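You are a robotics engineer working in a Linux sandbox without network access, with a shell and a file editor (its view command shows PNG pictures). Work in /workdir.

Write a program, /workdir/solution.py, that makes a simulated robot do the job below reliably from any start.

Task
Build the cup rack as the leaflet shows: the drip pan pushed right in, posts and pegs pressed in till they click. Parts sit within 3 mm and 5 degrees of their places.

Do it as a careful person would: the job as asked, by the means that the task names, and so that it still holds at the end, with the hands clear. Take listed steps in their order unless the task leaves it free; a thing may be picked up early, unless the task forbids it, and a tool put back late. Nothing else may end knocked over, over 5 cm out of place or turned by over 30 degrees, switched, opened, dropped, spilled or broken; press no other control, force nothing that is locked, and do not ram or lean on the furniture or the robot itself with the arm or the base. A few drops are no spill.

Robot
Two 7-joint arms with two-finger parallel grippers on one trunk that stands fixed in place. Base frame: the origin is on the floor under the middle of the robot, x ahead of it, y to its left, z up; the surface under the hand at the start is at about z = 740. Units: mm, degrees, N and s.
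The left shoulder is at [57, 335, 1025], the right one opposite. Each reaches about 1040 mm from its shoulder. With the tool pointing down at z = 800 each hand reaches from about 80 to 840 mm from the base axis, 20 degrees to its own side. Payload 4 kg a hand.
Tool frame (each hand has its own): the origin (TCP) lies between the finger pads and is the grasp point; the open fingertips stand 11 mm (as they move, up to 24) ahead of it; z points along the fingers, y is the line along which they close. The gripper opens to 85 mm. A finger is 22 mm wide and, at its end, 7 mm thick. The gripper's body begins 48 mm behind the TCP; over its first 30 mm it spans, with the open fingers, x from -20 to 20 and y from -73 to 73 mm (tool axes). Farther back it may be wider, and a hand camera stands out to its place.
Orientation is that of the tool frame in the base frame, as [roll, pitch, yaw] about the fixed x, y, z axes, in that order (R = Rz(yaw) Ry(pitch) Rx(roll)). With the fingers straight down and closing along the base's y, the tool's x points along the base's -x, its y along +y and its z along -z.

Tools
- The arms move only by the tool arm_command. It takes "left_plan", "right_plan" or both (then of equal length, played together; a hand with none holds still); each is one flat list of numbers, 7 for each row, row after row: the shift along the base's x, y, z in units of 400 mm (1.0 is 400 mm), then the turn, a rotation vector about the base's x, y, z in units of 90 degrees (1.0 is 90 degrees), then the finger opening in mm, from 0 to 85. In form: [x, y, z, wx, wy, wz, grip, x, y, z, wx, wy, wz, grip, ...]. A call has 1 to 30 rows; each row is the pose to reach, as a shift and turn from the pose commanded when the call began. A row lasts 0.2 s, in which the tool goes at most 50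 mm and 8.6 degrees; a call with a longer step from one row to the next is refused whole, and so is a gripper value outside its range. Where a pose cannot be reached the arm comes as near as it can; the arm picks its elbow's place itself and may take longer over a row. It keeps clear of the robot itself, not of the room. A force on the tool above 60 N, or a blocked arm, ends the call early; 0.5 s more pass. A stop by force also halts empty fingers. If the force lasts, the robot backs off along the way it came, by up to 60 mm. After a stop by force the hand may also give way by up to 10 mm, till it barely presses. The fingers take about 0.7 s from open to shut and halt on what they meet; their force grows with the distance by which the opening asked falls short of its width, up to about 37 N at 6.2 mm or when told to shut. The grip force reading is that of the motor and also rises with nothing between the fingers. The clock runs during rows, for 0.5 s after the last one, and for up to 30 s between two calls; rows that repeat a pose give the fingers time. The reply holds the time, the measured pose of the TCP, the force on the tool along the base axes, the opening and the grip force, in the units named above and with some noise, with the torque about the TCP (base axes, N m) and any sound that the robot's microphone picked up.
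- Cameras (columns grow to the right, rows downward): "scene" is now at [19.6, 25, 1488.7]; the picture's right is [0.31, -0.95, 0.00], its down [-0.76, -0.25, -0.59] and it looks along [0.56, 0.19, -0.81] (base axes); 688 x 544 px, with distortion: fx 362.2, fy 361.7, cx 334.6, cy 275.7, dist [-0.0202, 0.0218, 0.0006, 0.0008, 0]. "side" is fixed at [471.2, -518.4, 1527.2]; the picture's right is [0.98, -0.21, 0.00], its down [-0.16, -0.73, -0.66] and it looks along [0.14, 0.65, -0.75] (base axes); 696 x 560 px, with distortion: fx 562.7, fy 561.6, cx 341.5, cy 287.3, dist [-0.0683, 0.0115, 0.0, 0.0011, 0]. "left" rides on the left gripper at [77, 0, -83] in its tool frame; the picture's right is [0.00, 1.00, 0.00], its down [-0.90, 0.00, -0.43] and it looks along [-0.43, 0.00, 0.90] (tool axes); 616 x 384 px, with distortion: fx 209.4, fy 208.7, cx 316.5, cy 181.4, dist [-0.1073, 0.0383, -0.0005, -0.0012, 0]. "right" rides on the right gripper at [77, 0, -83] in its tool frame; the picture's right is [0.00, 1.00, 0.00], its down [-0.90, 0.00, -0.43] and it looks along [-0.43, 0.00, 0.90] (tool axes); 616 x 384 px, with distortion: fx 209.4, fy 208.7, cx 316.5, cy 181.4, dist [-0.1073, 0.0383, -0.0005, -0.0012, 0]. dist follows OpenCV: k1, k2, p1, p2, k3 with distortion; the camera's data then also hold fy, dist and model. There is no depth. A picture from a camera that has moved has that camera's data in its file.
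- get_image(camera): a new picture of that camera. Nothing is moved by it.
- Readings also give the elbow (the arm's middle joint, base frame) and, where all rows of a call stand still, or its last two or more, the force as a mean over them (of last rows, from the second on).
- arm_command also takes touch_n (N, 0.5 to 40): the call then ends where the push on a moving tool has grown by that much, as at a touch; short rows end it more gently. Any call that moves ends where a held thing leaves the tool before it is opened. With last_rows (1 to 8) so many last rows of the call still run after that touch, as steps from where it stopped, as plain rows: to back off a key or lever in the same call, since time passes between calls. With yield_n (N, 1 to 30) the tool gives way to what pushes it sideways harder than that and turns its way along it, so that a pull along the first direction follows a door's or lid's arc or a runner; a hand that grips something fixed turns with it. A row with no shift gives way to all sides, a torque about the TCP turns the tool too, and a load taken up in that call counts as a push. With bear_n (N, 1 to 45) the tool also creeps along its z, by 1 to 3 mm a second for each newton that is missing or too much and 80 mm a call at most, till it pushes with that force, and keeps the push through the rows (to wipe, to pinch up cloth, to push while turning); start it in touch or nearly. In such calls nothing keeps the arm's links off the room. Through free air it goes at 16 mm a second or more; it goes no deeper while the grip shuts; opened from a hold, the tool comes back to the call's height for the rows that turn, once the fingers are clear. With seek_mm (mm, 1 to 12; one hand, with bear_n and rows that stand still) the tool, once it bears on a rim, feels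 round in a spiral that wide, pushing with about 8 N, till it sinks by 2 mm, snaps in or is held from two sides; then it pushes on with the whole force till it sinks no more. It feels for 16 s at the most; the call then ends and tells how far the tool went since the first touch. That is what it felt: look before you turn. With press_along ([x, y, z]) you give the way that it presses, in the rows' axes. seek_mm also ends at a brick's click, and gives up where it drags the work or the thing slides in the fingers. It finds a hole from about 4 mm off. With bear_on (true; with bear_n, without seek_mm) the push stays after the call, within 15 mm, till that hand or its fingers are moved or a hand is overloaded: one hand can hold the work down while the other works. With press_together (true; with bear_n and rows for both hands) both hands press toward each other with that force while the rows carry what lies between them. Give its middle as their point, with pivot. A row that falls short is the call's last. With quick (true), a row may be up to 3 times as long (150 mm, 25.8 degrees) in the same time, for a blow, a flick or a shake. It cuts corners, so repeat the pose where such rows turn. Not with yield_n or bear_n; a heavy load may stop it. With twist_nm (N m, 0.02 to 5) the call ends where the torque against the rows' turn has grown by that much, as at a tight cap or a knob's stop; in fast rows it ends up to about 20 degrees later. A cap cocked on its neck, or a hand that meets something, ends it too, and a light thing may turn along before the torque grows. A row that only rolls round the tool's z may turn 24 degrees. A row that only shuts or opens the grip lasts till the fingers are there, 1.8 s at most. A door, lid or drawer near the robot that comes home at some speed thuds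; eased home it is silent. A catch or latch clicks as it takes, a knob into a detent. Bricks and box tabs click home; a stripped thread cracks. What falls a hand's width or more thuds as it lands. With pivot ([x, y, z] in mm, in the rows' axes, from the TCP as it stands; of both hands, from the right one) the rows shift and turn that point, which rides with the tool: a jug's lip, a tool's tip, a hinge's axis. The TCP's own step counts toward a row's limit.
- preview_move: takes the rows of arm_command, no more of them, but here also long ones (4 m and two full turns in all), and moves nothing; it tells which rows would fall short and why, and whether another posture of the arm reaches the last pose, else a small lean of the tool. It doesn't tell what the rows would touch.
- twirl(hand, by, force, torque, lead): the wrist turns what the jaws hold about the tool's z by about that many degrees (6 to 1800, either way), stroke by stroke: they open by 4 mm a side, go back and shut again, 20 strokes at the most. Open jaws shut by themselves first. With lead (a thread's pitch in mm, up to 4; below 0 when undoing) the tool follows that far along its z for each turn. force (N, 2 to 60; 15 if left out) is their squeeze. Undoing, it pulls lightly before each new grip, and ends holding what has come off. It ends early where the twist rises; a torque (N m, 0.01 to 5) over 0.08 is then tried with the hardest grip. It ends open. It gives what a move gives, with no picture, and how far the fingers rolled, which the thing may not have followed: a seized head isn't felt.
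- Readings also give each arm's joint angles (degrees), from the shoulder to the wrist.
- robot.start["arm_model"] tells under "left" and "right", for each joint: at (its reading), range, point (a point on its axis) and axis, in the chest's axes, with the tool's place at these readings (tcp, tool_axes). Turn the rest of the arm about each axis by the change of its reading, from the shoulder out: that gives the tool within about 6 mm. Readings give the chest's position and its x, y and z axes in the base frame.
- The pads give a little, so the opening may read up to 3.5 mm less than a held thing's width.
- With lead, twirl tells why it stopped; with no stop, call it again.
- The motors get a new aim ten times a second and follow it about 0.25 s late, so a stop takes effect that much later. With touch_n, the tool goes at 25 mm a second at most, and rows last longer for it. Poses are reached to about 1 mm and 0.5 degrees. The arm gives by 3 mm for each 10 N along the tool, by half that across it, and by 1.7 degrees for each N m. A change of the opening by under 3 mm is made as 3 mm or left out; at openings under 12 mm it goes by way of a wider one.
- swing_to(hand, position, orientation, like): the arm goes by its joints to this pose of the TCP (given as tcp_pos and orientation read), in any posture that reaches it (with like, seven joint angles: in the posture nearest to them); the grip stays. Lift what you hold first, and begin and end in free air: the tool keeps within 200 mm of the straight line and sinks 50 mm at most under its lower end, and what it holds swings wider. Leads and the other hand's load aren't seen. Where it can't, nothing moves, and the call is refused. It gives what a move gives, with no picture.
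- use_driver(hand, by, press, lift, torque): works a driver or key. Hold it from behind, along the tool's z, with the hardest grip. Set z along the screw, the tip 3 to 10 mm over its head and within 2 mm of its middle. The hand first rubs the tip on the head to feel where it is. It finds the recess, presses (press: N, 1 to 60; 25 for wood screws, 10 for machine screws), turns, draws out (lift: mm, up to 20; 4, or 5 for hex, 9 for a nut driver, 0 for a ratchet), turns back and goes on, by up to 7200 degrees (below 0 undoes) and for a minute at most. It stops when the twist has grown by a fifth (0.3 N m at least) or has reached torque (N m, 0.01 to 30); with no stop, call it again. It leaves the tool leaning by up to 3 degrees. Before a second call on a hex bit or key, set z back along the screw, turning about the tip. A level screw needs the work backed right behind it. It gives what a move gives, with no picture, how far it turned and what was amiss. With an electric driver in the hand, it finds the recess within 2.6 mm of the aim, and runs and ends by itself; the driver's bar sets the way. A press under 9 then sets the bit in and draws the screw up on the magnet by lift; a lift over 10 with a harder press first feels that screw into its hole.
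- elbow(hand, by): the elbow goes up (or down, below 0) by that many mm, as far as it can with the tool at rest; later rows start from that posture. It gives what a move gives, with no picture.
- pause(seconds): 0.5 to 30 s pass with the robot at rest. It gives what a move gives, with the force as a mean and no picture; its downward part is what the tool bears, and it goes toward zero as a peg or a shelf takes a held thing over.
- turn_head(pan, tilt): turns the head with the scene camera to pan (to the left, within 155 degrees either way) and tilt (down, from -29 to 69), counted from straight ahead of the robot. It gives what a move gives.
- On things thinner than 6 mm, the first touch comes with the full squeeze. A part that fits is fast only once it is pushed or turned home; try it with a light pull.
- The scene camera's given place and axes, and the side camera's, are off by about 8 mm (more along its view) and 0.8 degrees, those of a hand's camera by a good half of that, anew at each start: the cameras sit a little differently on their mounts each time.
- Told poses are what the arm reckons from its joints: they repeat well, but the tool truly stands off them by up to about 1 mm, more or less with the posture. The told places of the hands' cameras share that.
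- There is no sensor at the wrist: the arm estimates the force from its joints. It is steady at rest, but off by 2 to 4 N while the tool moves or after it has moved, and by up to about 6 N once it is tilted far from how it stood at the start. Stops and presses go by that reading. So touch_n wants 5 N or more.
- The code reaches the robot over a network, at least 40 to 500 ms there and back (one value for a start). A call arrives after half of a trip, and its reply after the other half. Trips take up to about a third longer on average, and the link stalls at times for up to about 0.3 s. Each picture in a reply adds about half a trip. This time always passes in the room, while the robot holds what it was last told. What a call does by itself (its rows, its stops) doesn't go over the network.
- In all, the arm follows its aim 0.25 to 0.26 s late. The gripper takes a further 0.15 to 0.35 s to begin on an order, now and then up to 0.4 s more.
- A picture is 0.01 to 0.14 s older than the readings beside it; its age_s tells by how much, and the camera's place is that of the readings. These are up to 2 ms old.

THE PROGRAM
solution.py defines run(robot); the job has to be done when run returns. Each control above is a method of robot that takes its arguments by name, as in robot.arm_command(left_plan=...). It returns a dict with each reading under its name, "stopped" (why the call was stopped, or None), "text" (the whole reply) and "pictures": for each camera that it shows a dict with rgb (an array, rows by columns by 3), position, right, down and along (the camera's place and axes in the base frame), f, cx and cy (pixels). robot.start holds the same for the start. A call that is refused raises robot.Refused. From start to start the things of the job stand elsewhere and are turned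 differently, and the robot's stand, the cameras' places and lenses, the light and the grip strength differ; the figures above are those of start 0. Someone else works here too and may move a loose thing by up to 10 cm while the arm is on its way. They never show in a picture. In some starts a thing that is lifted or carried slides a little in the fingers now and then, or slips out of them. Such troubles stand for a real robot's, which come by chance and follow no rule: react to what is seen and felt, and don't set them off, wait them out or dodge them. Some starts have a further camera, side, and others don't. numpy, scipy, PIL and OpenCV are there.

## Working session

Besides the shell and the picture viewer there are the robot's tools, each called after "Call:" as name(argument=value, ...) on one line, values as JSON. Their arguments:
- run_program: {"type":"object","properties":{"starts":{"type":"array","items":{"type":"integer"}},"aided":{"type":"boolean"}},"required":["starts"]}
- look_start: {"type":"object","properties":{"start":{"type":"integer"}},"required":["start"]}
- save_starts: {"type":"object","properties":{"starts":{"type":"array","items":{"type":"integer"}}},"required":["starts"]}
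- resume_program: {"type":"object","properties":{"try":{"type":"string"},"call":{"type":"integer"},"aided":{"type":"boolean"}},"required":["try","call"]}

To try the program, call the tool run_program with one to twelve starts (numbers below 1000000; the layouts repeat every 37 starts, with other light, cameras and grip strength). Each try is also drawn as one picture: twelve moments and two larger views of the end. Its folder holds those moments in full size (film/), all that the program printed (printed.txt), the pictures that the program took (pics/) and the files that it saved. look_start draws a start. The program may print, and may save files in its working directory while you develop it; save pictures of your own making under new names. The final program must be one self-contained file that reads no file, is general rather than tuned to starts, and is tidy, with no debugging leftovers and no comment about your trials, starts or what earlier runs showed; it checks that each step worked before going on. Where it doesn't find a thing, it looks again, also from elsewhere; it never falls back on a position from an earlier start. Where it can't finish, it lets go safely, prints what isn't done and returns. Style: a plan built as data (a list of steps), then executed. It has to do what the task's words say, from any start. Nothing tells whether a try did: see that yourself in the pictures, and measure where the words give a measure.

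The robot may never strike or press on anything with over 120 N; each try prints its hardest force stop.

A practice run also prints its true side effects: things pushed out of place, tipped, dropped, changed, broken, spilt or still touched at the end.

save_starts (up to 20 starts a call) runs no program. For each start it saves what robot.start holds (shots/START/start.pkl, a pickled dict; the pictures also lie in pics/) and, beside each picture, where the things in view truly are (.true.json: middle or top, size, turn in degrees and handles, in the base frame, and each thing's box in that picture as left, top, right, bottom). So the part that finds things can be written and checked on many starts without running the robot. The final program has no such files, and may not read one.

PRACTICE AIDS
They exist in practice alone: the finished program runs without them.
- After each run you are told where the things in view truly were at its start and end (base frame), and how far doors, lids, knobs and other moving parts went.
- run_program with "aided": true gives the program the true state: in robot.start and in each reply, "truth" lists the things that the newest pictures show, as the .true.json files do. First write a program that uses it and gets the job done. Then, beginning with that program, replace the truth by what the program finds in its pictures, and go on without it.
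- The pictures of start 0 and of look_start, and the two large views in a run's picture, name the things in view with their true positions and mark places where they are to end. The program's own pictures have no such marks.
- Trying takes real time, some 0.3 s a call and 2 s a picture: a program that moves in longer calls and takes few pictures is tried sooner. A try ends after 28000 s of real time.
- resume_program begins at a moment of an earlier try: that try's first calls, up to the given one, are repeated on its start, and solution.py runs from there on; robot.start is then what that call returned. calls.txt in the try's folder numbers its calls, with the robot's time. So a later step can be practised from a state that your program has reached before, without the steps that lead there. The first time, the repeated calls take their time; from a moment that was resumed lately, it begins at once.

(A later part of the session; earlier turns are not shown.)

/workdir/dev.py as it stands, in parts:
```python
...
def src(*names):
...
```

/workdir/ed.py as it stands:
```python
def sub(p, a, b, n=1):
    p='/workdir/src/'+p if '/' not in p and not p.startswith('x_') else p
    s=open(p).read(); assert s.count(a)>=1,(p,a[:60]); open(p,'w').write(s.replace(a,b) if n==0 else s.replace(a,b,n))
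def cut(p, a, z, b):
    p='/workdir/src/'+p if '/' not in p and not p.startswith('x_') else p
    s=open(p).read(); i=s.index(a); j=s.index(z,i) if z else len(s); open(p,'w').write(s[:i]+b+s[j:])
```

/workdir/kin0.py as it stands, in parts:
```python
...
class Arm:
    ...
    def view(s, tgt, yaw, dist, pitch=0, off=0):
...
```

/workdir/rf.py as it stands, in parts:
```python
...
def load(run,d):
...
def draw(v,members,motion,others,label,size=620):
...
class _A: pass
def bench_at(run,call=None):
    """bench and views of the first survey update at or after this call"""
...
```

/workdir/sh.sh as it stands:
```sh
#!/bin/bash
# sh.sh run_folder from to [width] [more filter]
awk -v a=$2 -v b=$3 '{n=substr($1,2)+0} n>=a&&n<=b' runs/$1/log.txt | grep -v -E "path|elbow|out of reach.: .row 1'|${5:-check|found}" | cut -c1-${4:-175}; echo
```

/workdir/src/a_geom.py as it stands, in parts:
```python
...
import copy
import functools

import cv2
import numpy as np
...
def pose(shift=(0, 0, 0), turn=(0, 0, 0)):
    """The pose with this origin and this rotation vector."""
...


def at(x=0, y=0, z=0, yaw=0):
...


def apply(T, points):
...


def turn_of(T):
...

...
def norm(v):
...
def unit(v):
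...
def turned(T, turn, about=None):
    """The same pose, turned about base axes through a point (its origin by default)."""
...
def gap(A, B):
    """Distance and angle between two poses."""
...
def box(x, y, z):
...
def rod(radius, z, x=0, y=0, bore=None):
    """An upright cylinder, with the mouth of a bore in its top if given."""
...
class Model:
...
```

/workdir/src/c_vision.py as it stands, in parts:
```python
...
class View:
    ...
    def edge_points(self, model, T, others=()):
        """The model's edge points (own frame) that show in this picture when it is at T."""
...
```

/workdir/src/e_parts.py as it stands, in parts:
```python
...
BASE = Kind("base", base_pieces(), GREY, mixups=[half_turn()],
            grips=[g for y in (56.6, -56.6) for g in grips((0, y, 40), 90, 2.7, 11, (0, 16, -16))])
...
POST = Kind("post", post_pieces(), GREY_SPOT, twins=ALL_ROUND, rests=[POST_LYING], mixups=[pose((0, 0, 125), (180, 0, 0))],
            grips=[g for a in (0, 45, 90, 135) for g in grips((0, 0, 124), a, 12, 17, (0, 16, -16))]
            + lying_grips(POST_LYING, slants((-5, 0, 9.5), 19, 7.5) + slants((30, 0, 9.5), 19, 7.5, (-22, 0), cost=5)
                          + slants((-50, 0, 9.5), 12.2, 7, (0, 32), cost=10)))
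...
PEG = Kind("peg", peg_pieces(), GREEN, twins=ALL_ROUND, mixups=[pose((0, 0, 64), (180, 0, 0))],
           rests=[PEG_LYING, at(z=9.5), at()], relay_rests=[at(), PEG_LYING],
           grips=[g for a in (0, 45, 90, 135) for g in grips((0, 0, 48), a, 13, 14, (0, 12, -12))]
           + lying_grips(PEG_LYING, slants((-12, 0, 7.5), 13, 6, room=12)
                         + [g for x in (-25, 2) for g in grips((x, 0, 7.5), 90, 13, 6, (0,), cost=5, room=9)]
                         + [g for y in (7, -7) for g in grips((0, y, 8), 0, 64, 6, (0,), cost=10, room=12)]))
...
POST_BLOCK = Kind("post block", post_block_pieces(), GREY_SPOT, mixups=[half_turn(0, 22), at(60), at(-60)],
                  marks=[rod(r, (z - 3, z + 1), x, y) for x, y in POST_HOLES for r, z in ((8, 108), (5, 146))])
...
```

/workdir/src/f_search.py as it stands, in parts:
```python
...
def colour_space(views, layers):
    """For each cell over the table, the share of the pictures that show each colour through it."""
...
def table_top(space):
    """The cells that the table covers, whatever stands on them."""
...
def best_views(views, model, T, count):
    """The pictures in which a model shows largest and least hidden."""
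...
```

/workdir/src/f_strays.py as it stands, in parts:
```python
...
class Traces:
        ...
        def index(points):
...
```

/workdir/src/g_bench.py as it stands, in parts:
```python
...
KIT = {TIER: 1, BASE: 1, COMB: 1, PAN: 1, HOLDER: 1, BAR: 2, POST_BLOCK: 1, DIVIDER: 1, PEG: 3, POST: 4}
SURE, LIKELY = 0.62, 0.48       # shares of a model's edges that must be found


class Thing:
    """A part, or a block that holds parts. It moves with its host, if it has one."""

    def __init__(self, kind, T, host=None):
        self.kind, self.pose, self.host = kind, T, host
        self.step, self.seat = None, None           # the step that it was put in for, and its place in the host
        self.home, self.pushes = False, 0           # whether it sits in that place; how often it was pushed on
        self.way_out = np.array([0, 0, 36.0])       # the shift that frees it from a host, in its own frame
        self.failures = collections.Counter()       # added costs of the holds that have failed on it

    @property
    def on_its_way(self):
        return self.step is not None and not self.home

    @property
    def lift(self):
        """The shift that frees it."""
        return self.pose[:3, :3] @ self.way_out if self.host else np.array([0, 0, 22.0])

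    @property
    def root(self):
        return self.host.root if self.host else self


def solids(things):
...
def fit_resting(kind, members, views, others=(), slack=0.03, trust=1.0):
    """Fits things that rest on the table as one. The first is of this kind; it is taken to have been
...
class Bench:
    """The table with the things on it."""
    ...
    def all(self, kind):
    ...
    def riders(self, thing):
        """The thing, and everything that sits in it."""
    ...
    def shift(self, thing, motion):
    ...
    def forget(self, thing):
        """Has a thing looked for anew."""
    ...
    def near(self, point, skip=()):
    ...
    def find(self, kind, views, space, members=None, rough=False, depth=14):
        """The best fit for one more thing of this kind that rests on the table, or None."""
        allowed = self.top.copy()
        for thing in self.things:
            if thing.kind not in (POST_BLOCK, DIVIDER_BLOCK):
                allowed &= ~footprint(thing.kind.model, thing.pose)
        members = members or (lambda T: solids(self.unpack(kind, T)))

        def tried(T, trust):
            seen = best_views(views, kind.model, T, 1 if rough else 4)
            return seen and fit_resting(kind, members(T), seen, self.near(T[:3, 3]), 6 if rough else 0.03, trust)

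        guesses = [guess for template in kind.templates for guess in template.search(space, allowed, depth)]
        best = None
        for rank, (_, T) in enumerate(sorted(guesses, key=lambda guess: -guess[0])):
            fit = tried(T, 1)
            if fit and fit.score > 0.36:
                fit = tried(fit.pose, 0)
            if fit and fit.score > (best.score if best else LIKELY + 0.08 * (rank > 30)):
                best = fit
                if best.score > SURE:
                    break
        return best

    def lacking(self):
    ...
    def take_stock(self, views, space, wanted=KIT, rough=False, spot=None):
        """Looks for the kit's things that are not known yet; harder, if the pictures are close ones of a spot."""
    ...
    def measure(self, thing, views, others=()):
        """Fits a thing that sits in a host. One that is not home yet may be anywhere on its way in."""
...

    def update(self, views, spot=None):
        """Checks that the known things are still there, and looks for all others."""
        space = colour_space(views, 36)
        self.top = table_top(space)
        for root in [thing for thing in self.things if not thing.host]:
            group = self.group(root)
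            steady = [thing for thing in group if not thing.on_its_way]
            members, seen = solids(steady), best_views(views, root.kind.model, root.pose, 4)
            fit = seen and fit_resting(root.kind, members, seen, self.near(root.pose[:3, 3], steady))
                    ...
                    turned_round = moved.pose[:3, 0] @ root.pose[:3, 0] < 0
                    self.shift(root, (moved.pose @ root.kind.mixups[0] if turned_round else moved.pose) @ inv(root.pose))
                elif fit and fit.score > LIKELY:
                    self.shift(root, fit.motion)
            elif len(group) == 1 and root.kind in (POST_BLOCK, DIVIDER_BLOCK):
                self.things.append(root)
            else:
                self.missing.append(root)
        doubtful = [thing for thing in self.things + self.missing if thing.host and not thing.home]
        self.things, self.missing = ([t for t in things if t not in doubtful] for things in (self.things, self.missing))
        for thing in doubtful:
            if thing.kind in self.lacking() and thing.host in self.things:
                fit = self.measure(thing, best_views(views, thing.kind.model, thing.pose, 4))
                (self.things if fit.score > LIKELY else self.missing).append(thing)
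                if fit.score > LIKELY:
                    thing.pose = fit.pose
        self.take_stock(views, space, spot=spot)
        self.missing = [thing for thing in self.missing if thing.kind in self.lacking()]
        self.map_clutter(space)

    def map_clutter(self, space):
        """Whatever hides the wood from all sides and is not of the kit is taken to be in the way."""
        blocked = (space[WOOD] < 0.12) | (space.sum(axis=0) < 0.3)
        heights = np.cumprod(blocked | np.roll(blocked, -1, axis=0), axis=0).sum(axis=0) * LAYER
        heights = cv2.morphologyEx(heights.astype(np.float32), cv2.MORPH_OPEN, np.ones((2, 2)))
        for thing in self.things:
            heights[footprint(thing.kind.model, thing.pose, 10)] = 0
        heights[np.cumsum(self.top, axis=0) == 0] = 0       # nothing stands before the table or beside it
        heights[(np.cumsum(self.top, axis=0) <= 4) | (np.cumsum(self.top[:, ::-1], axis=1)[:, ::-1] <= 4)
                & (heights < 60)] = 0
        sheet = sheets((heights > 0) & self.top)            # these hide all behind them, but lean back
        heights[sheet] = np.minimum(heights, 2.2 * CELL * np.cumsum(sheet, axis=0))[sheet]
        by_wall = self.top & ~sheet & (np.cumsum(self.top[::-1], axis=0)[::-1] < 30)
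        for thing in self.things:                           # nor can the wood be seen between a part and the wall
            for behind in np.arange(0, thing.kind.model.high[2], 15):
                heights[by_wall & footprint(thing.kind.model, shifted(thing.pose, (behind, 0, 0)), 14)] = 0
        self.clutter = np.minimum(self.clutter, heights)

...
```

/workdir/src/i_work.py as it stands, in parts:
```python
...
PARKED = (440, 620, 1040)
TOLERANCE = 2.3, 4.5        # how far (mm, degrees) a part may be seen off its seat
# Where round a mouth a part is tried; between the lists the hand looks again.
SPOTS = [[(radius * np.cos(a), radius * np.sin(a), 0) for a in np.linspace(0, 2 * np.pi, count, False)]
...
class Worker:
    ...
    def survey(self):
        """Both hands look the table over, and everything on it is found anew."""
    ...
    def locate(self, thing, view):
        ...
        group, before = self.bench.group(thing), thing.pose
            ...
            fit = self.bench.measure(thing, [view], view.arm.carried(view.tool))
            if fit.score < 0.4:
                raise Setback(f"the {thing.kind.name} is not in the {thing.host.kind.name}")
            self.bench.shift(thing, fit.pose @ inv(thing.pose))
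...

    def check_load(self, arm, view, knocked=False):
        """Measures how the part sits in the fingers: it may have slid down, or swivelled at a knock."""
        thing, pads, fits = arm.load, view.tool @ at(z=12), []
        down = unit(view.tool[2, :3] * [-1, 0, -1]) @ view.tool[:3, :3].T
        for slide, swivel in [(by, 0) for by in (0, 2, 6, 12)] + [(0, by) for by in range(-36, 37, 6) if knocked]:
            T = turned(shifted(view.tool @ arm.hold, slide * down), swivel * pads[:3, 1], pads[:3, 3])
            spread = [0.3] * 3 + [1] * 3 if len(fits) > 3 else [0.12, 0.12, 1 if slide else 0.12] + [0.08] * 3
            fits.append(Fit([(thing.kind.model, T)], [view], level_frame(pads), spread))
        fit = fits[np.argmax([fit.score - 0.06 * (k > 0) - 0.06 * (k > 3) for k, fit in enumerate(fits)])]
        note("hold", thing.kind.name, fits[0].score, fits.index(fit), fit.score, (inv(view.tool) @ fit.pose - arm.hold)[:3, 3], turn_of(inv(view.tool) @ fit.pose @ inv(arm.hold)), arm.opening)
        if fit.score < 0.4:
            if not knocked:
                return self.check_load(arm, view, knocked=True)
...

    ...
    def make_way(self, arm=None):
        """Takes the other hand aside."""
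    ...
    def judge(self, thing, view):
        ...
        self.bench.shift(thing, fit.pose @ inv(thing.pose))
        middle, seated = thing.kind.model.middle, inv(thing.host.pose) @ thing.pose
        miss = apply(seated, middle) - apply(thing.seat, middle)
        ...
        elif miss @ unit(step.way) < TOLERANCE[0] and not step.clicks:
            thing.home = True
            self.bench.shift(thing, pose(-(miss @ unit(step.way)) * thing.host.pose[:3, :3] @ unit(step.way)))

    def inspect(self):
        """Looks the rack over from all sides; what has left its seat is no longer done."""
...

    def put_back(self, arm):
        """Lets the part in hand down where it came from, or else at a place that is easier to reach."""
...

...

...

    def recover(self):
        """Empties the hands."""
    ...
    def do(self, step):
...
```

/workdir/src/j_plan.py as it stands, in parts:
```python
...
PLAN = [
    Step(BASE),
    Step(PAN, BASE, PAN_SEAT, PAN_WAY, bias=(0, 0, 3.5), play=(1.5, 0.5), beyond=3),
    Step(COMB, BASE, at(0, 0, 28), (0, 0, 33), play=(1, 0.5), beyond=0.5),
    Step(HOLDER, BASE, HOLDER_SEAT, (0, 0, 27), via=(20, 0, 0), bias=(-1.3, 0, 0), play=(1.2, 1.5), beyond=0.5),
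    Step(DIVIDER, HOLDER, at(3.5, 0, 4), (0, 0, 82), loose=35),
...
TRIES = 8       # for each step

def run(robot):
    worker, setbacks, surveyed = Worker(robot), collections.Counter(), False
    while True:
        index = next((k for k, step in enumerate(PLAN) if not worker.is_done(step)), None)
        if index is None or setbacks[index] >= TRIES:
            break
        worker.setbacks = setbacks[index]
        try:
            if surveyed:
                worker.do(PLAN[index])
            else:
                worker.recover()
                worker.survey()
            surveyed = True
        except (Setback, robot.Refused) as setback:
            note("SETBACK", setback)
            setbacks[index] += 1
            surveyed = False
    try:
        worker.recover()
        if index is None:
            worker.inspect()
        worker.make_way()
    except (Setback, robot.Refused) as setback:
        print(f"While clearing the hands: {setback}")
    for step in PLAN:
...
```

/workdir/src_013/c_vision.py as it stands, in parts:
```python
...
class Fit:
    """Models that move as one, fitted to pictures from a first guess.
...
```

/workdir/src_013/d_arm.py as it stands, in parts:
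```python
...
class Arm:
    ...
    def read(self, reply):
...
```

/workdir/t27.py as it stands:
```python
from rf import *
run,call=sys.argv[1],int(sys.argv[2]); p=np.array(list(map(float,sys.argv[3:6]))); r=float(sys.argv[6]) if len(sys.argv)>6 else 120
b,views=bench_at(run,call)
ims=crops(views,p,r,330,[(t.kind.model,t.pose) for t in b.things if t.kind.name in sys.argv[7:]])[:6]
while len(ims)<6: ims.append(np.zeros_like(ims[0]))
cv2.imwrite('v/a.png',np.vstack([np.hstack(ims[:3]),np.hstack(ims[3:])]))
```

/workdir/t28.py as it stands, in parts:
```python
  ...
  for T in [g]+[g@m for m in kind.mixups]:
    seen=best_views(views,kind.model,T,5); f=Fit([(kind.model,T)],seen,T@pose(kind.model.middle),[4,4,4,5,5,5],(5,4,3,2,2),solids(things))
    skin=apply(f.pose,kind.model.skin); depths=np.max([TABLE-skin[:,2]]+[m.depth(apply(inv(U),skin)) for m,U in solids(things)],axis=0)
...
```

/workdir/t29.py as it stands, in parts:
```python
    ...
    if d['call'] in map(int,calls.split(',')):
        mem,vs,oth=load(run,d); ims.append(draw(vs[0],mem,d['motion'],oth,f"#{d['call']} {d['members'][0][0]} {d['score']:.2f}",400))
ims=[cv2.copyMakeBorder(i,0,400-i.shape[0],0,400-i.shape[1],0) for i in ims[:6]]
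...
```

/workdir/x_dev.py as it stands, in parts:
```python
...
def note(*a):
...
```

```bash
cd /workdir && cat > t33.py <<'EOF'
import rf, time
from rf import *
G=src('a_geom','b_hand','c_vision','d_arm','e_parts','f_search','f_strays','g_bench','h_routes','i_work','j_plan'); G['note']=lambda *a:None; rf.__dict__.update(G); rf.G=G; globals().update(G)
for run in sys.argv[1:]:
  for n in sorted(int(f.split('bench')[-1][:-4]) for f in glob.glob(f'runs/{run}/bench*.pkl'))[1:][-2:]:
    b,views=rf.bench_at(run,n); out=[]
    if not b.all(BASE): continue
    for t in b.riders(b.all(BASE)[0])[1:]:
        if t.kind in (POST,PEG): continue
        t.step,t.seat=min(((s,s.seat@w) for s in PLAN if s.kind is t.kind for w in t.kind.twins),key=lambda e:sum(gap(t.host.pose@e[1],t.pose)))
        seen=best_views(views,t.kind.model,t.pose,5)
        if not seen: out.append(t.kind.name[:4]+' unseen'); continue
        f=b.measure(t,seen); S=inv(t.host.pose)@f.pose
        out.append(f"{t.kind.name[:4]} {f.score:.2f} n{f.edges*len(seen):.0f} {norm(apply(S,t.kind.model.middle)-apply(t.seat,t.kind.model.middle)):.1f}/{gap(S,t.seat)[1]:.1f}")
    print(run[4:],n,len(views),' | '.join(out),flush=True)
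EOF
python3 t33.py 020_start2{5,6,7,9} 019_start{18,10} 018_start{14,9} 017_start36
```

```text
start25 284 14 uppe 0.74 n2238 0.6/0.5 | sauc 0.73 n750 1.8/0.2 | drip 0.73 n258 1.4/0.2 | chop 0.77 n437 1.4/1.8 | divi 0.35 n43 1.2/0.1
start26 546 14 drip 0.66 n427 1.1/0.3 | chop 0.73 n740 0.5/1.9 | sauc 0.72 n1376 1.3/0.9
start26 555 16 drip 0.66 n427 1.1/0.3 | chop 0.73 n739 0.5/1.9 | sauc 0.72 n1372 1.3/0.9
start27 443 14 uppe 0.74 n1773 1.0/0.2 | sauc 0.61 n759 0.9/0.4 | drip 0.71 n196 1.0/0.3 | chop 0.75 n846 0.8/1.9 | divi 0.40 n68 0.8/0.1
start27 506 14 uppe 0.70 n1792 1.2/0.1 | sauc 0.60 n751 0.6/0.3 | drip 0.72 n170 1.6/0.5 | chop 0.77 n855 0.6/1.8 | divi 0.40 n67 0.5/0.1
start29 477 14 uppe 0.63 n2220 0.9/0.2 | sauc 0.72 n723 1.7/0.6 | chop 0.76 n516 1.5/2.2 | divi 0.40 n45 0.3/0.1 | drip 0.70 n222 1.6/0.2
start29 528 14 uppe 0.63 n2224 0.7/0.3 | sauc 0.71 n737 1.7/0.7 | chop 0.77 n516 1.6/2.1 | divi 0.40 n44 0.2/0.1 | drip 0.68 n242 1.4/0.2
start18 423 18 sauc 0.81 n1821 1.2/0.6 | drip 0.72 n304 0.9/0.7 | chop 0.72 n864 2.0/1.9 | divi 0.71 n100 2.3/0.2
start18 486 14 sauc 0.81 n1783 1.5/0.5 | drip 0.74 n323 1.0/0.7 | chop 0.73 n858 2.2/2.0 | divi 0.67 n100 2.4/0.3
start10 450 14 sauc 0.83 n1711 1.4/0.2 | drip 0.72 n268 0.7/0.6 | chop 0.81 n1234 1.4/1.9 | divi 0.58 n144 0.1/0.0
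start10 466 19 sauc 0.83 n1960 1.4/0.1 | drip 0.72 n516 0.9/1.1 | chop 0.82 n1345 1.4/1.8 | divi 0.53 n150 0.2/0.1
start14 498 14 uppe 0.79 n1528 0.6/0.2 | sauc 0.83 n1133 1.7/1.0 | drip 0.79 n436 0.9/0.4 | chop 0.83 n900 0.7/2.4 | divi 0.66 n123 0.6/0.1
start14 528 14 uppe 0.80 n1524 0.5/0.1 | sauc 0.83 n1137 1.7/0.9 | drip 0.84 n503 0.8/0.3 | chop 0.83 n913 0.7/2.1 | divi 0.66 n121 0.3/0.1
start9 441 14 uppe 0.72 n1446 0.6/0.2 | chop 0.76 n866 1.4/2.0 | divi 0.67 n79 0.6/0.4 | drip 0.77 n304 0.7/0.3 | sauc 0.81 n476 0.9/0.6
start9 530 14 uppe 0.70 n1449 0.8/0.2 | chop 0.73 n856 1.7/2.1 | divi 0.62 n79 0.4/0.3 | drip 0.77 n331 1.0/0.2 | sauc 0.81 n480 0.6/0.4
start36 703 14 sauc 0.74 n962 0.4/0.4 | chop 0.73 n522 1.1/2.2 | divi 0.64 n49 0.2/0.1 | drip 0.80 n609 1.2/0.3 | uppe 0.80 n1177 1.0/0.3
start36 737 14 sauc 0.75 n954 0.5/0.4 | chop 0.75 n528 0.9/1.8 | divi 0.64 n50 0.4/0.2 | drip 0.80 n615 1.1/0.3 | uppe 0.79 n1166 1.0/0.2
```

```bash
cd /workdir && python3 - <<'EOF'
from ed import *
cut('i_work.py','''    def inspect(self):''','''    def put_back''','')
cut('j_plan.py','def run(robot):',None,'''def run(robot):
    """Looks the table over and does the open steps, till a fresh look shows that none is left."""
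    worker, setbacks = Worker(robot), collections.Counter()
    while max(setbacks.values(), default=0) < TRIES:
        step = None
        try:
            worker.recover()
            worker.survey()
            if all(map(worker.is_done, PLAN)):
                break
            for step in itertools.filterfalse(worker.is_done, PLAN):
                worker.setbacks = setbacks[id(step)]
                worker.do(step)
            setbacks[None] += 2
        except (Setback, robot.Refused) as setback:
            note("SETBACK", setback)
            setbacks[id(step)] += 1
    try:
        worker.recover()
        worker.make_way()
    except (Setback, robot.Refused) as setback:
        print(f"While clearing the hands: {setback}")
    for step in itertools.filterfalse(worker.is_done, PLAN):
        print(f"Not done: {step.kind.name}")
''')
sub('a_geom.py','import functools\n','import functools\nimport itertools\n')
sub('g_bench.py','''        doubtful = [thing for thing in self.things + self.missing if thing.host and not thing.home]''','''        for thing in self.things:
            if thing.host and thing.home and not thing.step.clicks:
                self.inspect(thing, views)
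        doubtful = [thing for thing in self.things + self.missing if thing.host and not thing.home]''')
sub('g_bench.py','''        self.take_stock(views, space, spot=spot)
''','''        self.things = [thing for thing in self.things if not thing.host or thing.host in self.things]
        self.take_stock(views, space, spot=spot)
''')
sub('g_bench.py','''    def update(self, views, spot=None):''','''    def inspect(self, thing, views):
        """A part that has been put in stays home, unless the pictures show clearly that it is not."""
        seen = best_views(views, thing.kind.model, thing.pose, 5)
        others = self.near(thing.pose[:3, 3], [thing])
        if sum(len(view.edge_points(thing.kind.model, thing.pose, others)[0]) for view in seen) > 160:
            thing.home = False
            fit = self.measure(thing, seen)
            miss, tilt = thing.misfit(fit.pose)
            thing.home = fit.score > 0.4 and norm(miss) < TOLERANCE[0] and tilt < TOLERANCE[1]
            note("inspect", thing.kind.name, fit.score, norm(miss), tilt, thing.home)

    def update(self, views, spot=None):''')
sub('g_bench.py','''    @property
    def root(self):
        return self.host.root if self.host else self
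''','''    @property
    def root(self):
        return self.host.root if self.host else self

    def misfit(self, T):
        """How far its middle is off its seat (host's axes) at this pose, and by what angle it is turned."""
        middle, seated = self.kind.model.middle, inv(self.host.pose) @ T
        return apply(seated, middle) - apply(self.seat, middle), gap(seated, self.seat)[1]
''')
sub('g_bench.py','''SURE, LIKELY = 0.62, 0.48       # shares of a model's edges that must be found
''','''SURE, LIKELY = 0.62, 0.48       # shares of a model's edges that must be found
TOLERANCE = 3.0, 5.0            # how far (mm, degrees) a part may sit off its seat
''')
sub('i_work.py','''TOLERANCE = 2.3, 4.5        # how far (mm, degrees) a part may be seen off its seat
''','''SNUG = 2.3, 4.5             # how far (mm, degrees) off its seat a part that was just put in may be seen
''')
cut('i_work.py','''        middle, seated = thing.kind.model.middle, inv(thing.host.pose) @ thing.pose''','''            thing.home = True
            self.bench.shift(thing, pose(-(miss''','''        miss, tilt = thing.misfit(thing.pose)
        note("seated", thing.kind.name, fit.score, miss, tilt)
        if norm(np.cross(miss, unit(step.way))) > SNUG[0] or tilt > SNUG[1]:
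            thing.step = step if thing.home else None
        elif miss @ unit(step.way) < SNUG[0] and not step.clicks:
''')
EOF
./sh.sh 020_start26 229 345 170 "check|measure|found|travel" | head -30; python3 t27.py 020_start26 340 476 -113 760 90
```

```text
#232 545s locate divider 0.62 [2.6 2.1 -0.0 0.0 0.0 1.1]
#234 549s lower [0.5 0.2 0.4] [-1.0 -1.0 1.5]
#235 550s grip 2.70 [-1.2 -0.9 1.7] 30.20
#237 552s hold divider 0.21 0 0.21 [-0.0 -0.0 -0.0] [0.0 -0.0 0.0] 2.70
#237 552s hold divider 0.21 11 0.41 [7.8 3.1 1.6] [-2.0 5.2 0.4] 2.70
#237 552s       true-est [-1.9 -6.4 0.5] tilt 0/5.3 yaw 1.2
#237 552s       true-est [-1.9 -6.4 0.5] tilt 0/5.3 yaw 1.2
#237 552s vantage 260.54 348.34
#241 563s hold divider 0.35 0 0.35 [-0.0 0.0 -0.0] [-0.0 -0.0 0.0] 2.70
#241 563s hold divider 0.35 0 0.35 [-0.0 0.0 -0.0] [-0.0 -0.0 0.0] 2.70
#241 563s       true-est [-132.9 33.6 75.5] tilt 7/5.3 yaw -34.8
#241 563s       true-est [-132.9 33.6 75.5] tilt 7/5.3 yaw -34.8
#241 563s SETBACK the divider is not in the fingers as it should be
#242 563s hold divider 0.36 0 0.36 [-0.0 0.0 -0.0] [-0.0 -0.0 0.0] 2.70
#242 563s       true-est [-132.9 32.6 75.5] tilt 7/5.3 yaw -34.8
#247 577s   ! stopped in row 6 (left hand): touch 
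#247 577s lower [-0.3 0.1 -20.9] [0.0 0.6 1.5]
#248 578s   ! stopped in row 3 (left hand): touch 
#248 578s lower [-0.6 0.4 -20.9] [-0.2 0.4 1.6]
#248 578s enter 20.95 [0.0 0.0 0.0] [-0.2 0.4 1.6] False
#251 582s   ! stopped in row 6 (left hand): touch 
#251 582s lower [-0.4 0.2 -20.8] [-0.4 -0.1 1.9]
#252 583s   ! stopped in row 3 (left hand): touch 
#252 583s lower [-0.6 0.1 -20.8] [-1.0 -0.2 2.5]
#252 583s enter 20.85 [1.8 0.0 0.0] [-1.0 -0.2 2.5] False
#255 587s   ! stopped in row 5 (left hand): touch 
#255 587s lower [-0.3 -0.2 -21.0] [-1.2 0.5 1.4]
#256 588s   ! stopped in row 4 (left hand): touch 
#256 588s lower [-0.6 0.1 -21.0] [0.2 1.0 3.1]
#256 588s enter 21.05 [0.6 1.7 0.0] [0.2 1.0 3.1] False
```

View /workdir/v/a.png

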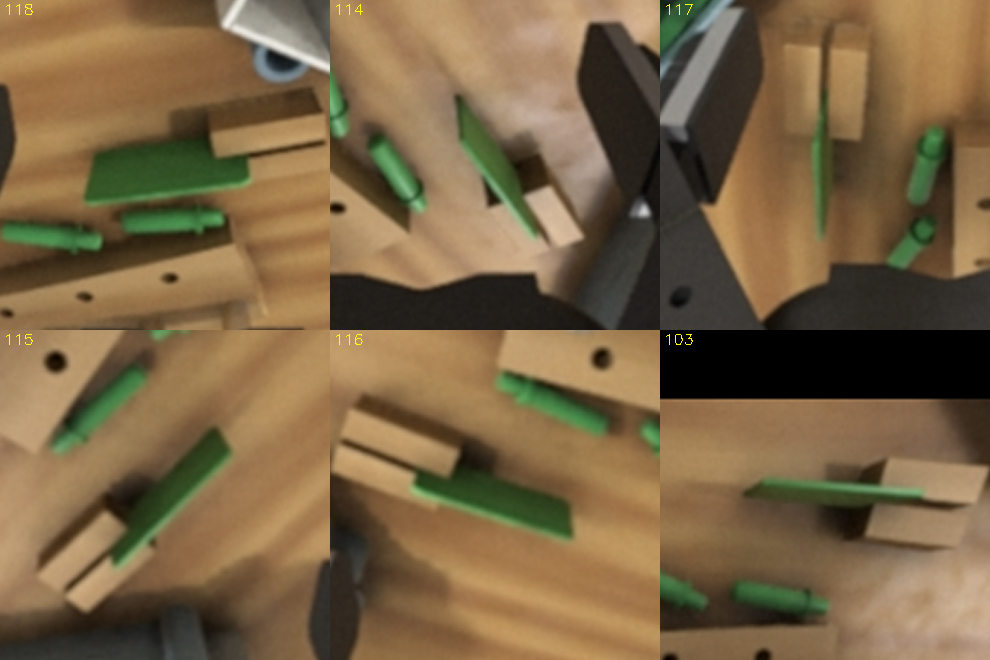

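```bash
cd /workdir && grep -E "stray|look round" runs/020_start26/log.txt | sed -n 8,16p | cut -c1-140; sed -i "s/f=Fit(\[(kind.model,T)\],seen/f=Fit([(kind.model,T)],seen/" t28.py; python3 t28.py 020_start26 340 DIVIDER 476 -54 770 476 -113 | cut -c1-150 | awk 'NR<=2||NR>6'
```

```text
#114 267s stray carrying bar 0.00 -0.45 [678.6 -20.5 783.1] [-0.4 -0.4 0.8]
#114 267s stray peg 0.68 0.77 [533.3 -125.1 748.3] [0.7 0.7 -0.1]
#184 416s look round [533.3 -125.1] ['upper tier', 'saucer comb', 'carrying bar', 'peg']
#196 452s stray upper tier 0.08 0.15 [486.2 -67.9 932.0] [0.0 0.6 -0.8]
#196 452s stray saucer comb 0.00 -1.00 [379.9 166.7 770.5] [-0.0 -0.1 1.0]
#196 452s stray carrying bar 0.00 -1.00 [624.1 245.3 746.3] [-0.3 0.3 0.9]
#196 452s stray peg 0.68 0.81 [533.2 -125.4 748.3] [-0.9 0.5 -0.1]
#327 681s look round [533.2 -125.4] ['upper tier', 'carrying bar', 'divider', 'peg']
#340 713s stray upper tier 0.23 0.38 [750.5 -28.7 858.2] [-0.4 -0.9 0.1]
{'name': 'divider', 'centre': [476.0, -113.0, 762.0], 'size': [39.0, 3.0, 90.0], 'yaw': 87.0, 'tilt': 93, 'foot_top_z': [740.0, 784.0]}
[115, 117, 116, 101, 100, 112, 118, 108, 113, 103]
[-2. 17. -0.] [0.08 0.99 0.1 ] 0.97
[-1.  0. -1.] [0.04 1.   0.01] 1.42
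[-1.  2. -1.] [-0.05 -1.   -0.07] 1.39
[-2. 13. -3.] [-0.05 -1.    0.  ] 1.2
[ 0. 17.  4.] [-0.07 -0.98 -0.21] 1.04
[ 3.  3. 18.] [-0.22 -0.75 -0.62] 0.8
[ 2. 19. 15.] [-0.11 -0.95 -0.29] 0.95
[-2. 19. -2.] [0.05 1.   0.02] 0.94
[ -3. -30.  -3.] [0.06 1.   0.02] 0.73
[  4. -10.  20.] [-0.15  0.78 -0.61] 0.68
near truth [-0.  0. -0.] [0.04 1.   0.05] 1.43 1.36 0.71 -0.0 0.0
near truth [-0.  0. -0.] [-0.04 -1.   -0.05] 1.39 1.3 0.71 0.0 0.0
```

```bash
cd /workdir && grep -E "stray div|look round|found div" runs/020_start26/log.txt | tail -12 | cut -c1-140; grep -E "^#(32[0-9]|340) " runs/020_start26/log.txt | grep -E "divi" | cut -c1-120
```

```text
#21 21s found divider 0.69 [475.5 -53.4 744.0] 84.95 [0.0 0.0 1.0]
#58 104s look round [532.6 -125.7] ['upper tier', 'base', 'carrying bar', 'peg']
#101 236s look round [533.0 -125.2] ['upper tier', 'carrying bar', 'peg']
#184 416s look round [533.3 -125.1] ['upper tier', 'saucer comb', 'carrying bar', 'peg']
#327 681s look round [533.2 -125.4] ['upper tier', 'carrying bar', 'divider', 'peg']
#363 767s look round [465.2 455.4] ['upper tier', 'carrying bar', 'divider']
#399 858s look round [722.1 236.8] ['carrying bar', 'divider']
#435 946s look round [718.7 269.3] ['carrying bar', 'divider']
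#472 1049s look round [699.5 379.0] ['upper tier', 'carrying bar', 'divider']
#508 1145s look round [487.1 465.3] ['upper tier', 'divider']
#546 1248s look round [820.0 347.7] ['carrying bar', 'divider', 'peg']
#327 681s check divider block 0.47 [1.3 -3.9 0.0 0.0 -0.0 0.9]
#327 681s look round [533.2 -125.4] ['upper tier', 'carrying bar', 'divider', 'peg']
#340 713s SETBACK no divider is to be seen
```

```bash
cd /workdir && python3 - <<'EOF'
from ed import *
cut('g_bench.py','''    def update(self, views, spot=None):''','''    def map_clutter''','''    def follow_up(self, root, views, space):
        """Checks that a thing on the table, with all that sits in it, is still there; if not, it is missing."""
        group = self.group(root)
        steady = [thing for thing in group if not thing.on_its_way]
        members, seen = solids(steady), best_views(views, root.kind.model, root.pose, 4)
        fit = seen and fit_resting(root.kind, members, seen, self.near(root.pose[:3, 3], steady))
        note("check", root.kind.name, fit and fit.score, fit and fit.change)
        if fit and fit.score > SURE:
            self.shift(root, fit.motion)
        elif root.step or root.kind in (BASE, POST_BLOCK) and len(group) > 1:
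            self.things = [thing for thing in self.things if thing not in group]
            moved = self.find(root.kind, views, space, lambda T: [(m, T @ inv(root.pose) @ U) for m, U in members])
            self.things += group
            if moved and moved.score > (fit.score + 0.04 if fit else 0):
                turned_round = moved.pose[:3, 0] @ root.pose[:3, 0] < 0
                self.shift(root, (moved.pose @ root.kind.mixups[0] if turned_round else moved.pose) @ inv(root.pose))
            elif fit and fit.score > LIKELY:
                self.shift(root, fit.motion)
        elif root.kind.grips:
            self.forget(root)

    def update(self, views, spot=None):
        """Checks that the known things are still there, and looks for all others."""
        space = colour_space(views, 36)
        self.top = table_top(space)
        for root in [thing for thing in self.things if not thing.host]:
            self.follow_up(root, views, space)
        for thing in self.things:
            if thing.host and thing.home and not thing.step.clicks:
                self.inspect(thing, views)
        doubtful = [thing for thing in self.things + self.missing if thing.host and not thing.home]
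        self.things, self.missing = ([t for t in things if t not in doubtful] for things in (self.things, self.missing))
        for thing in doubtful:
            seen = best_views(views, thing.kind.model, thing.pose, 4)
            fit = thing.kind in self.lacking() and thing.host in self.things and seen and self.measure(thing, seen)
            if fit and fit.score > LIKELY:
                thing.pose = fit.pose
                self.things.append(thing)
            else:
                self.missing.append(thing)
        for thing in [thing for thing in self.things if thing.host and thing.host not in self.things]:
            self.forget(thing)
        self.take_stock(views, space, spot=spot)
        self.missing = [thing for thing in self.missing if thing.kind in self.lacking()]
        self.map_clutter(space)

''')
EOF
grep -h -E "DROP|SETBACK|nudge" runs/020_start2{5,7,9}/log.txt | cut -c1-120;  ./sh.sh 020_start29 42 58 170 "check|measure|found|true-est"; ./sh.sh 020_start29 82 101 170 "check|measure|found|travel"
```

```text
#261 528s SETBACK the peg is not where it was
#36 68s nudge [487.9 -175.5 767.2] [492.6 -126.7 767.2]
#419 815s DROP peg [575.7 131.4 757.1] [544.5 104.7 749.9]
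#419 815s SETBACK the peg has slipped out of the fingers
#483 923s SETBACK the carrying bar is not where it was
#58 137s SETBACK the fingers do not get hold of the drip pan
#101 225s SETBACK the base is not where it was
#357 829s DROP peg [458.6 -239.5 764.4] [454.7 -256.0 749.9]
#357 829s SETBACK the peg has slipped out of the fingers
#403 942s SETBACK the peg is not where it was
#449 1038s nudge [553.8 -129.4 771.5] [533.4 -84.8 771.5]
#504 1173s DROP peg [476.3 -147.4 758.7] [500.5 -199.5 749.9]
#504 1173s SETBACK the peg has slipped out of the fingers
#42 102s grip 2.80 [-1.2 0.7 1.9] 30.60
#44 104s hold drip pan 0.55 1 0.62 [-0.1 -0.1 2.0] [0.1 -0.0 -0.2] 2.80
#45 110s travel left [484.4 -241.6 788.3] (1.19 0.34) [41.4 68.3 -17.2 42.0 0.3 66.0 72.7]
#46 110s hold drip pan 0.33 3 0.55 [-3.3 -0.4 13.5] [0.2 -0.1 -0.3] 3.20
#47 112s lower [-0.4 -0.8 -0.5] [-0.1 0.0 -0.2]
#50 116s locate drip pan 0.74 [-0.1 -0.6 -0.0 -0.0 0.0 0.2]
#50 116s leg drip pan 16.57 right [0.0 -67.0 31.8] 0.00 0
#51 122s travel left [440.0 620.0 1040.0] (0.49 0.25) [-37.5 23.6 -0.1 77.6 0.2 78.6 127.5]
#52 126s travel right [443.2 -142.4 831.8] (0.57 0.23) [21.1 32.5 -7.1 107.3 6.0 40.7 28.5]
#53 126s locate drip pan 0.85 [0.7 -1.5 -0.0 0.0 -0.0 -0.0]
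#55 131s lower [-0.1 0.2 0.9] [-1.1 -0.2 0.9]
#56 133s grip 2.80 [-0.6 -0.2 0.3] 30.60
#58 137s SETBACK the fingers do not get hold of the drip pan

#86 194s locate drip pan 0.85 [-0.3 -0.8 -0.0 0.0 -0.0 -0.3]
#88 199s lower [-0.1 -0.3 -0.4] [1.0 -1.4 0.8]
#89 201s grip 40.00 [1.1 -0.3 1.2] 34.00
#91 202s hold drip pan 0.77 0 0.77 [0.0 0.1 0.1] [0.1 0.0 -0.1] 40.00
#91 202s       true-est [-0.7 1.8 -0.0] tilt 0/0.1 yaw -0.0
#91 202s vantage 35.45 511.76
#93 207s hold drip pan 0.58 0 0.58 [0.4 0.1 0.6] [0.0 0.2 -0.0] 40.00
#93 207s       true-est [-0.9 0.7 -3.5] tilt 3/0.1 yaw -0.1
#93 207s locate base 0.79 [1.0 0.4 -0.0 -0.0 -0.0 -0.0]
#95 213s lower [-0.5 0.3 0.1] [-1.3 0.1 -1.7]
#96 213s hold drip pan 0.61 0 0.61 [0.1 0.1 0.2] [-0.0 0.0 -0.0] 40.00
#96 213s       true-est [-1.0 -0.0 -2.3] tilt 3/0.1 yaw -0.1
#98 221s lower [0.6 0.1 -0.2] [0.6 -0.7 -1.8]
#98 221s enter 0.40 [0.0 0.0 0.0] [0.6 -0.7 -1.8] False
#98 221s press [0.6 -0.7 -1.8] False
#101 225s locate base 0.19 [-0.2 2.4 -0.0 -0.0 -0.0 -0.1]
#101 225s SETBACK the base is not where it was
```

```bash
cd /workdir && python3 - <<'EOF'
from ed import *
cut('i_work.py','''    def check_load(''','''        if fit.score < 0.4:
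            if not knocked''','''    def check_load(self, arm, view, knocked=False):
        """Measures how the part sits in the fingers: it may have slid down or sagged, or swivelled at a knock."""
        thing, fits = arm.load, []
        pads = view.tool @ at(z=12) @ pose(turn=(0, np.degrees(np.arctan2(-view.tool[2, 0], -view.tool[2, 2])), 0))
        for slide, swivel, doubt in HOLDS[:None if knocked else 6]:
            spread = [0.12, 0.12, 1 if slide else 0.12, 0.08, 1.5 if swivel else 0.08, 0.08]
            T = pads @ pose((0, 0, slide), (0, swivel, 0)) @ inv(pads) @ view.tool @ arm.hold
            fit = Fit([(thing.kind.model, T)], [view], pads, spread if doubt < 0.1 else [0.3] * 3 + [1] * 3)
            fits.append((fit.score - doubt, fit))
        fit = max(fits, key=lambda entry: entry[0])[1]
        note("hold", thing.kind.name, fits[0][0], [f for _, f in fits].index(fit), fit.score, (inv(view.tool) @ fit.pose - arm.hold)[:3, 3], turn_of(inv(view.tool) @ fit.pose @ inv(arm.hold)), arm.opening)
''')
sub('i_work.py','''# Where round a mouth''','''# How a part may have moved in the fingers: slid (mm), swivelled (degrees), and how much that is doubted.
HOLDS = ([(0, 0, 0)] + [(by, 0, 0.06) for by in (2, 6, 12)] + [(0, by, 0.06) for by in (-2.5, 2.5)]
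         + [(0, by, 0.12) for by in range(-36, 37, 6)])
# Where round a mouth''')
EOF
cat > t34.py <<'EOF'
from t30 import *
import collections as C
cnt=C.Counter()
for run in sys.argv[1:]:
    seen=set(); log=open(f'runs/{run}/log.txt').read().split('\n')
    for d in rf.fits(run):
        if list(d['spread'])!=[.12,.12,.12,.08,.08,.08] or d['call'] in seen: continue
        seen.add(d['call']); mem,vs,_=rf.load(run,d); v=vs[0]; w=Worker.__new__(Worker); w.bench=Bench(); a=rf._A(); a.load=Thing(G[d['members'][0][0]],mem[0][1]); a.hold=inv(v.tool)@mem[0][1]; a.opening=0
        out=[]; G['note']=lambda *x: out.append(x)
        try: w.check_load(a,v)
        except Setback: pass
        cnt[a.load.kind.name]+=1; o=out[0]
        if o[3] in (4,5): print(run,d['call'],o[1],round(o[2],2),round(o[4],2),o[6].round(1),[l[l.index('tilt'):] for l in log if l.startswith(f"#{d['call']} ") and 'true-est' in l and 'DONE' not in l][:1],flush=True)
print(cnt)
EOF
(python3 t34.py 020_start2{1,4,5,7} > o1.txt 2>&1 & python3 t34.py 020_start2{8,9} 020_start30 > o2.txt 2>&1; wait); cat o1.txt o2.txt | sed 's/  */ /g' | cut -c1-170
```

```text
020_start24 90 saucer comb 0.65 0.75 [-0. 3.3 -0. ] ['tilt 3/0.2 yaw -0.6']
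020_start24 270 peg 0.33 0.45 [-0. -3.3 -0. ] ['tilt 0/0.9']
020_start24 310 peg 0.38 0.47 [ 0. -2.6 0. ] ['tilt 0/0.2']
020_start24 312 peg 0.41 0.49 [ 0. -2.2 0. ] ['tilt 1/1.3']
020_start25 229 peg 0.53 0.6 [-0. -1.4 -0. ] ['tilt 0/0.1']
020_start25 294 peg 0.51 0.59 [-0. -1.7 -0. ] ['tilt 0/0.1']
020_start25 332 peg 0.4 0.52 [-0. -2.7 -0. ] ['tilt 0/0.6']
020_start25 334 peg 0.53 0.59 [-0. -1.6 -0. ] ['tilt 0/0.1']
020_start27 334 peg 0.43 0.5 [-0. -1.1 -0. ] ['tilt 1/0.4']
020_start27 338 peg 0.44 0.52 [-0. -1.5 -0. ] ['tilt 0/0.5']
020_start27 383 peg 0.45 0.55 [-0. -1.9 -0. ] ['tilt 0/0.1']
020_start27 453 peg 0.41 0.62 [-0.1 -3.7 0.1] ['tilt 93/92.9']
020_start27 456 peg 0.56 0.66 [-0. -2.4 0. ] ['tilt 4/0.6']
Counter({'peg': 74, 'post': 48, 'carrying bar': 26, 'saucer comb': 19, 'drip pan': 14, 'chopstick holder': 14, 'divider': 12, 'upper tier': 12, 'base': 8})
020_start28 373 carrying bar 0.46 0.56 [0. 3.6 0. ] ['tilt 0/0.1 yaw 0.2']
020_start28 375 carrying bar 0.46 0.54 [0. 3.9 0. ] ['tilt 0/0.3 yaw 0.1']
020_start28 377 carrying bar 0.44 0.53 [0. 3.4 0. ] ['tilt 0/0.3 yaw 0.1']
020_start29 93 drip pan 0.58 0.79 [ 0. 2.8 -0. ] ['tilt 3/0.1 yaw -0.1']
020_start29 96 drip pan 0.61 0.76 [-0. 2.5 -0. ] ['tilt 3/0.1 yaw -0.1']
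020_start29 322 peg 0.47 0.56 [-0. -1.6 -0. ] ['tilt 0/0.1']
020_start29 555 peg 0.45 0.53 [-0. -1.7 -0. ] ['tilt 0/0.1']
020_start30 206 peg 0.53 0.6 [-0. -1.1 -0. ] ['tilt 0/0.1']
020_start30 241 peg 0.46 0.55 [ 0. -1.4 0. ] ['tilt 1/0.1']
020_start30 243 peg 0.48 0.55 [ 0. -1.7 0. ] ['tilt 0/0.4']
020_start30 288 peg 0.51 0.57 [ 0. -1.3 -0. ] ['tilt 1/0.0']
Counter({'peg': 57, 'post': 36, 'carrying bar': 18, 'drip pan': 13, 'saucer comb': 9, 'chopstick holder': 9, 'divider': 9, 'upper tier': 9, 'base': 6})
```

```bash
cd /workdir && cat > t35.py <<'EOF'
from rf import *
ims=[]
for run,calls in zip(sys.argv[1::2],sys.argv[2::2]):
  seen=set()
  for d in fits(run):
    if d['call'] in map(int,calls.split(',')) and list(d['spread'])==[.12,.12,.12,.08,.08,.08] and d['call'] not in seen:
        seen.add(d['call']); mem,vs,oth=load(run,d); ims.append(draw(vs[0],mem,d['motion'],oth,f"#{d['call']} {d['members'][0][0]} {d['score']:.2f}",400))
ims=[cv2.copyMakeBorder(i,0,400-i.shape[0],0,400-i.shape[1],0) for i in ims[:6]]
while len(ims)%3: ims.append(np.zeros_like(ims[0]))
cv2.imwrite('v/a.png',np.vstack([np.hstack(ims[k:k+3]) for k in range(0,len(ims),3)]))
EOF
python3 t35.py 020_start24 270,310 020_start25 332 020_start27 334 020_start28 373,377
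```

```text
(no output)
```

View /workdir/v/a.png

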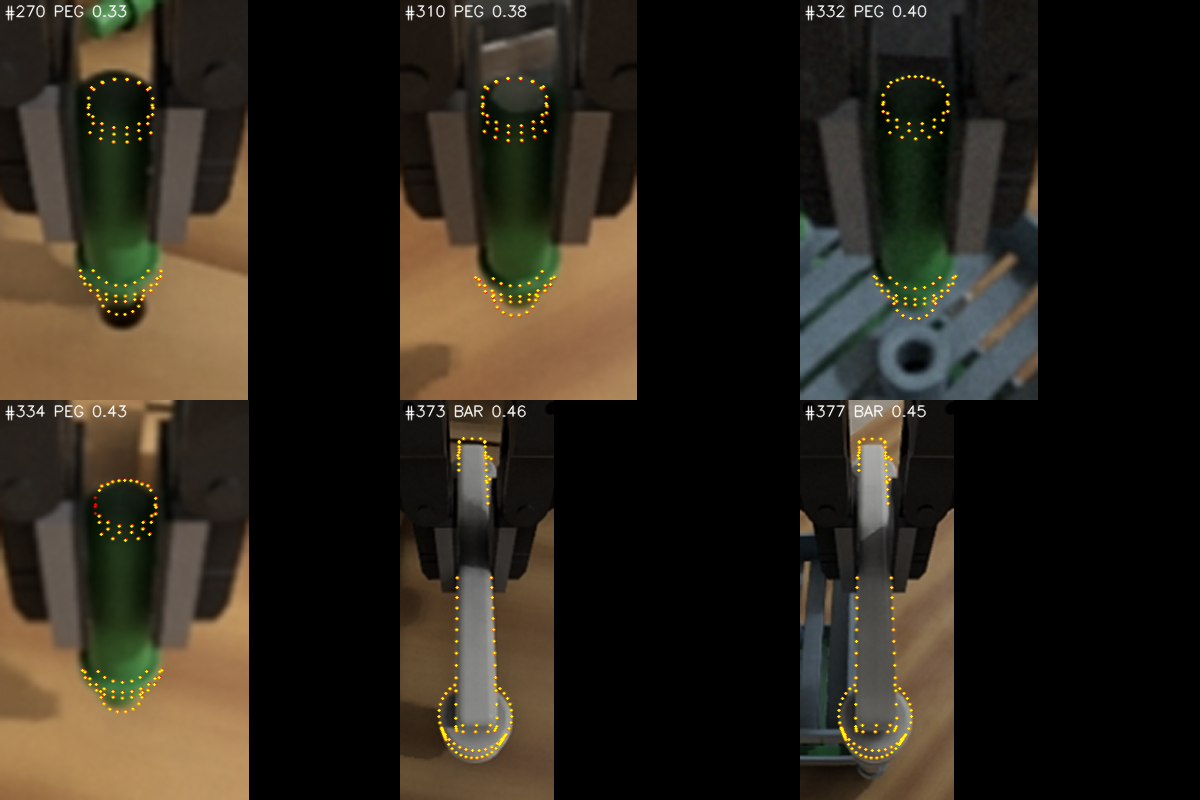

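```bash
cd /workdir && cat > t36.py <<'EOF'
from t30 import *
data={'PEG':[],'BAR':[]}
for run in ['020_start2'+c for c in '145789']+['020_start30']:
    seen=set(); n={'PEG':0,'BAR':0}
    for d in rf.fits(run):
        k=d['members'][0][0]; hand=list(d['spread'])==[.12,.12,.12,.08,.08,.08]
        if k in data and len(d['members'])==1 and (hand or d['spread'][0]==5 and d['score']>.5) and (d['call'],k) not in seen:
            seen.add((d['call'],k)); n[k]+=1
            if n[k]%(3 if k=='PEG' else 1)==0:
                mem,vs,oth=rf.load(run,d); data[k].append((hand,d['motion']@mem[0][1],vs,oth,d['frame'],d['spread']))
def test(k,pieces):
    m=Model(pieces); r={True:[],False:[]}; sw=[]
    for hand,T,vs,oth,frame,spread in data[k]:
        f=Fit([(m,T)],vs,frame,spread,(4,3,2,2),oth); r[hand].append(f.score)
        if hand: sw.append(Fit([(m,T)],vs,vs[0].tool@at(z=12),[.12,.12,.12,.08,2,.08]).change[4])
    return f'hand {np.mean(r[True]):.3f} low {np.percentile(r[True],10):.2f} table {np.mean(r[False]):.3f} swivel {np.median(sw):.1f}'
print({k:len(v) for k,v in data.items()})
def peg(a=5,c=1.5,tip=5,z1=14.5,z2=17,R=9,r=6.5,H=64,top=5):
    return ([rod(tip,(0,c))] if tip<a else [])+[rod(a,(c if tip<a else 0,z1)),rod(R,(z1,z2)),rod(r,(z2,H-1.5 if top else H))]+([rod(top,(H-1.5,H))] if top else [])
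for kw in [{},dict(tip=3.6),dict(tip=3.6,c=2.5),dict(tip=3.6,c=2.5,a=4.6),dict(tip=3.6,c=2.5,top=0),dict(tip=3.6,c=2.5,z1=14,z2=16.5),dict(tip=3.6,c=2.5,z1=15,z2=18),dict(tip=3.6,c=2.5,R=8.5),dict(tip=3.6,c=2.5,H=64.8),dict(tip=3.6,c=2.5,H=63,top=0)]: print(kw,test('PEG',peg(**kw)),flush=True)
def bar(R=11.5,h=23,w=5.8,L=63.8,H=34,y=58): return [rod(R,(0,h),0,s) for s in (y,-y)]+[box((-w,w),(-L,L),(h,H))]
for kw in [{},dict(R=11.9),dict(h=22),dict(h=21),dict(w=5.4),dict(L=63),dict(H=33),dict(H=33,h=22,w=5.5)]: print(kw,test('BAR',bar(**kw)),flush=True)
EOF
python3 t36.py
```

```text
{'PEG': 72, 'BAR': 60}
{} hand 0.530 low 0.45 table 0.679 swivel -0.4
{'tip': 3.6} hand 0.542 low 0.44 table 0.685 swivel -0.2
{'tip': 3.6, 'c': 2.5} hand 0.537 low 0.44 table 0.677 swivel -0.0
{'tip': 3.6, 'c': 2.5, 'a': 4.6} hand 0.523 low 0.44 table 0.669 swivel 0.2
{'tip': 3.6, 'c': 2.5, 'top': 0} hand 0.519 low 0.45 table 0.701 swivel 0.2
{'tip': 3.6, 'c': 2.5, 'z1': 14, 'z2': 16.5} hand 0.526 low 0.45 table 0.673 swivel -0.2
{'tip': 3.6, 'c': 2.5, 'z1': 15, 'z2': 18} hand 0.528 low 0.42 table 0.670 swivel -0.0
{'tip': 3.6, 'c': 2.5, 'R': 8.5} hand 0.533 low 0.41 table 0.668 swivel 0.0
{'tip': 3.6, 'c': 2.5, 'H': 64.8} hand 0.508 low 0.42 table 0.671 swivel -0.3
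{'tip': 3.6, 'c': 2.5, 'H': 63, 'top': 0} hand 0.543 low 0.44 table 0.714 swivel 0.1
{} hand 0.638 low 0.56 table 0.743 swivel 0.0
{'R': 11.9} hand 0.577 low 0.51 table 0.714 swivel -0.8
{'h': 22} hand 0.624 low 0.52 table 0.741 swivel 0.0
{'h': 21} hand 0.601 low 0.50 table 0.728 swivel 1.1
{'w': 5.4} hand 0.580 low 0.51 table 0.708 swivel 0.1
{'L': 63} hand 0.650 low 0.57 table 0.752 swivel 0.1
{'H': 33} hand 0.647 low 0.57 table 0.749 swivel 0.2
{'H': 33, 'h': 22, 'w': 5.5} hand 0.578 low 0.50 table 0.718 swivel 0.4
```

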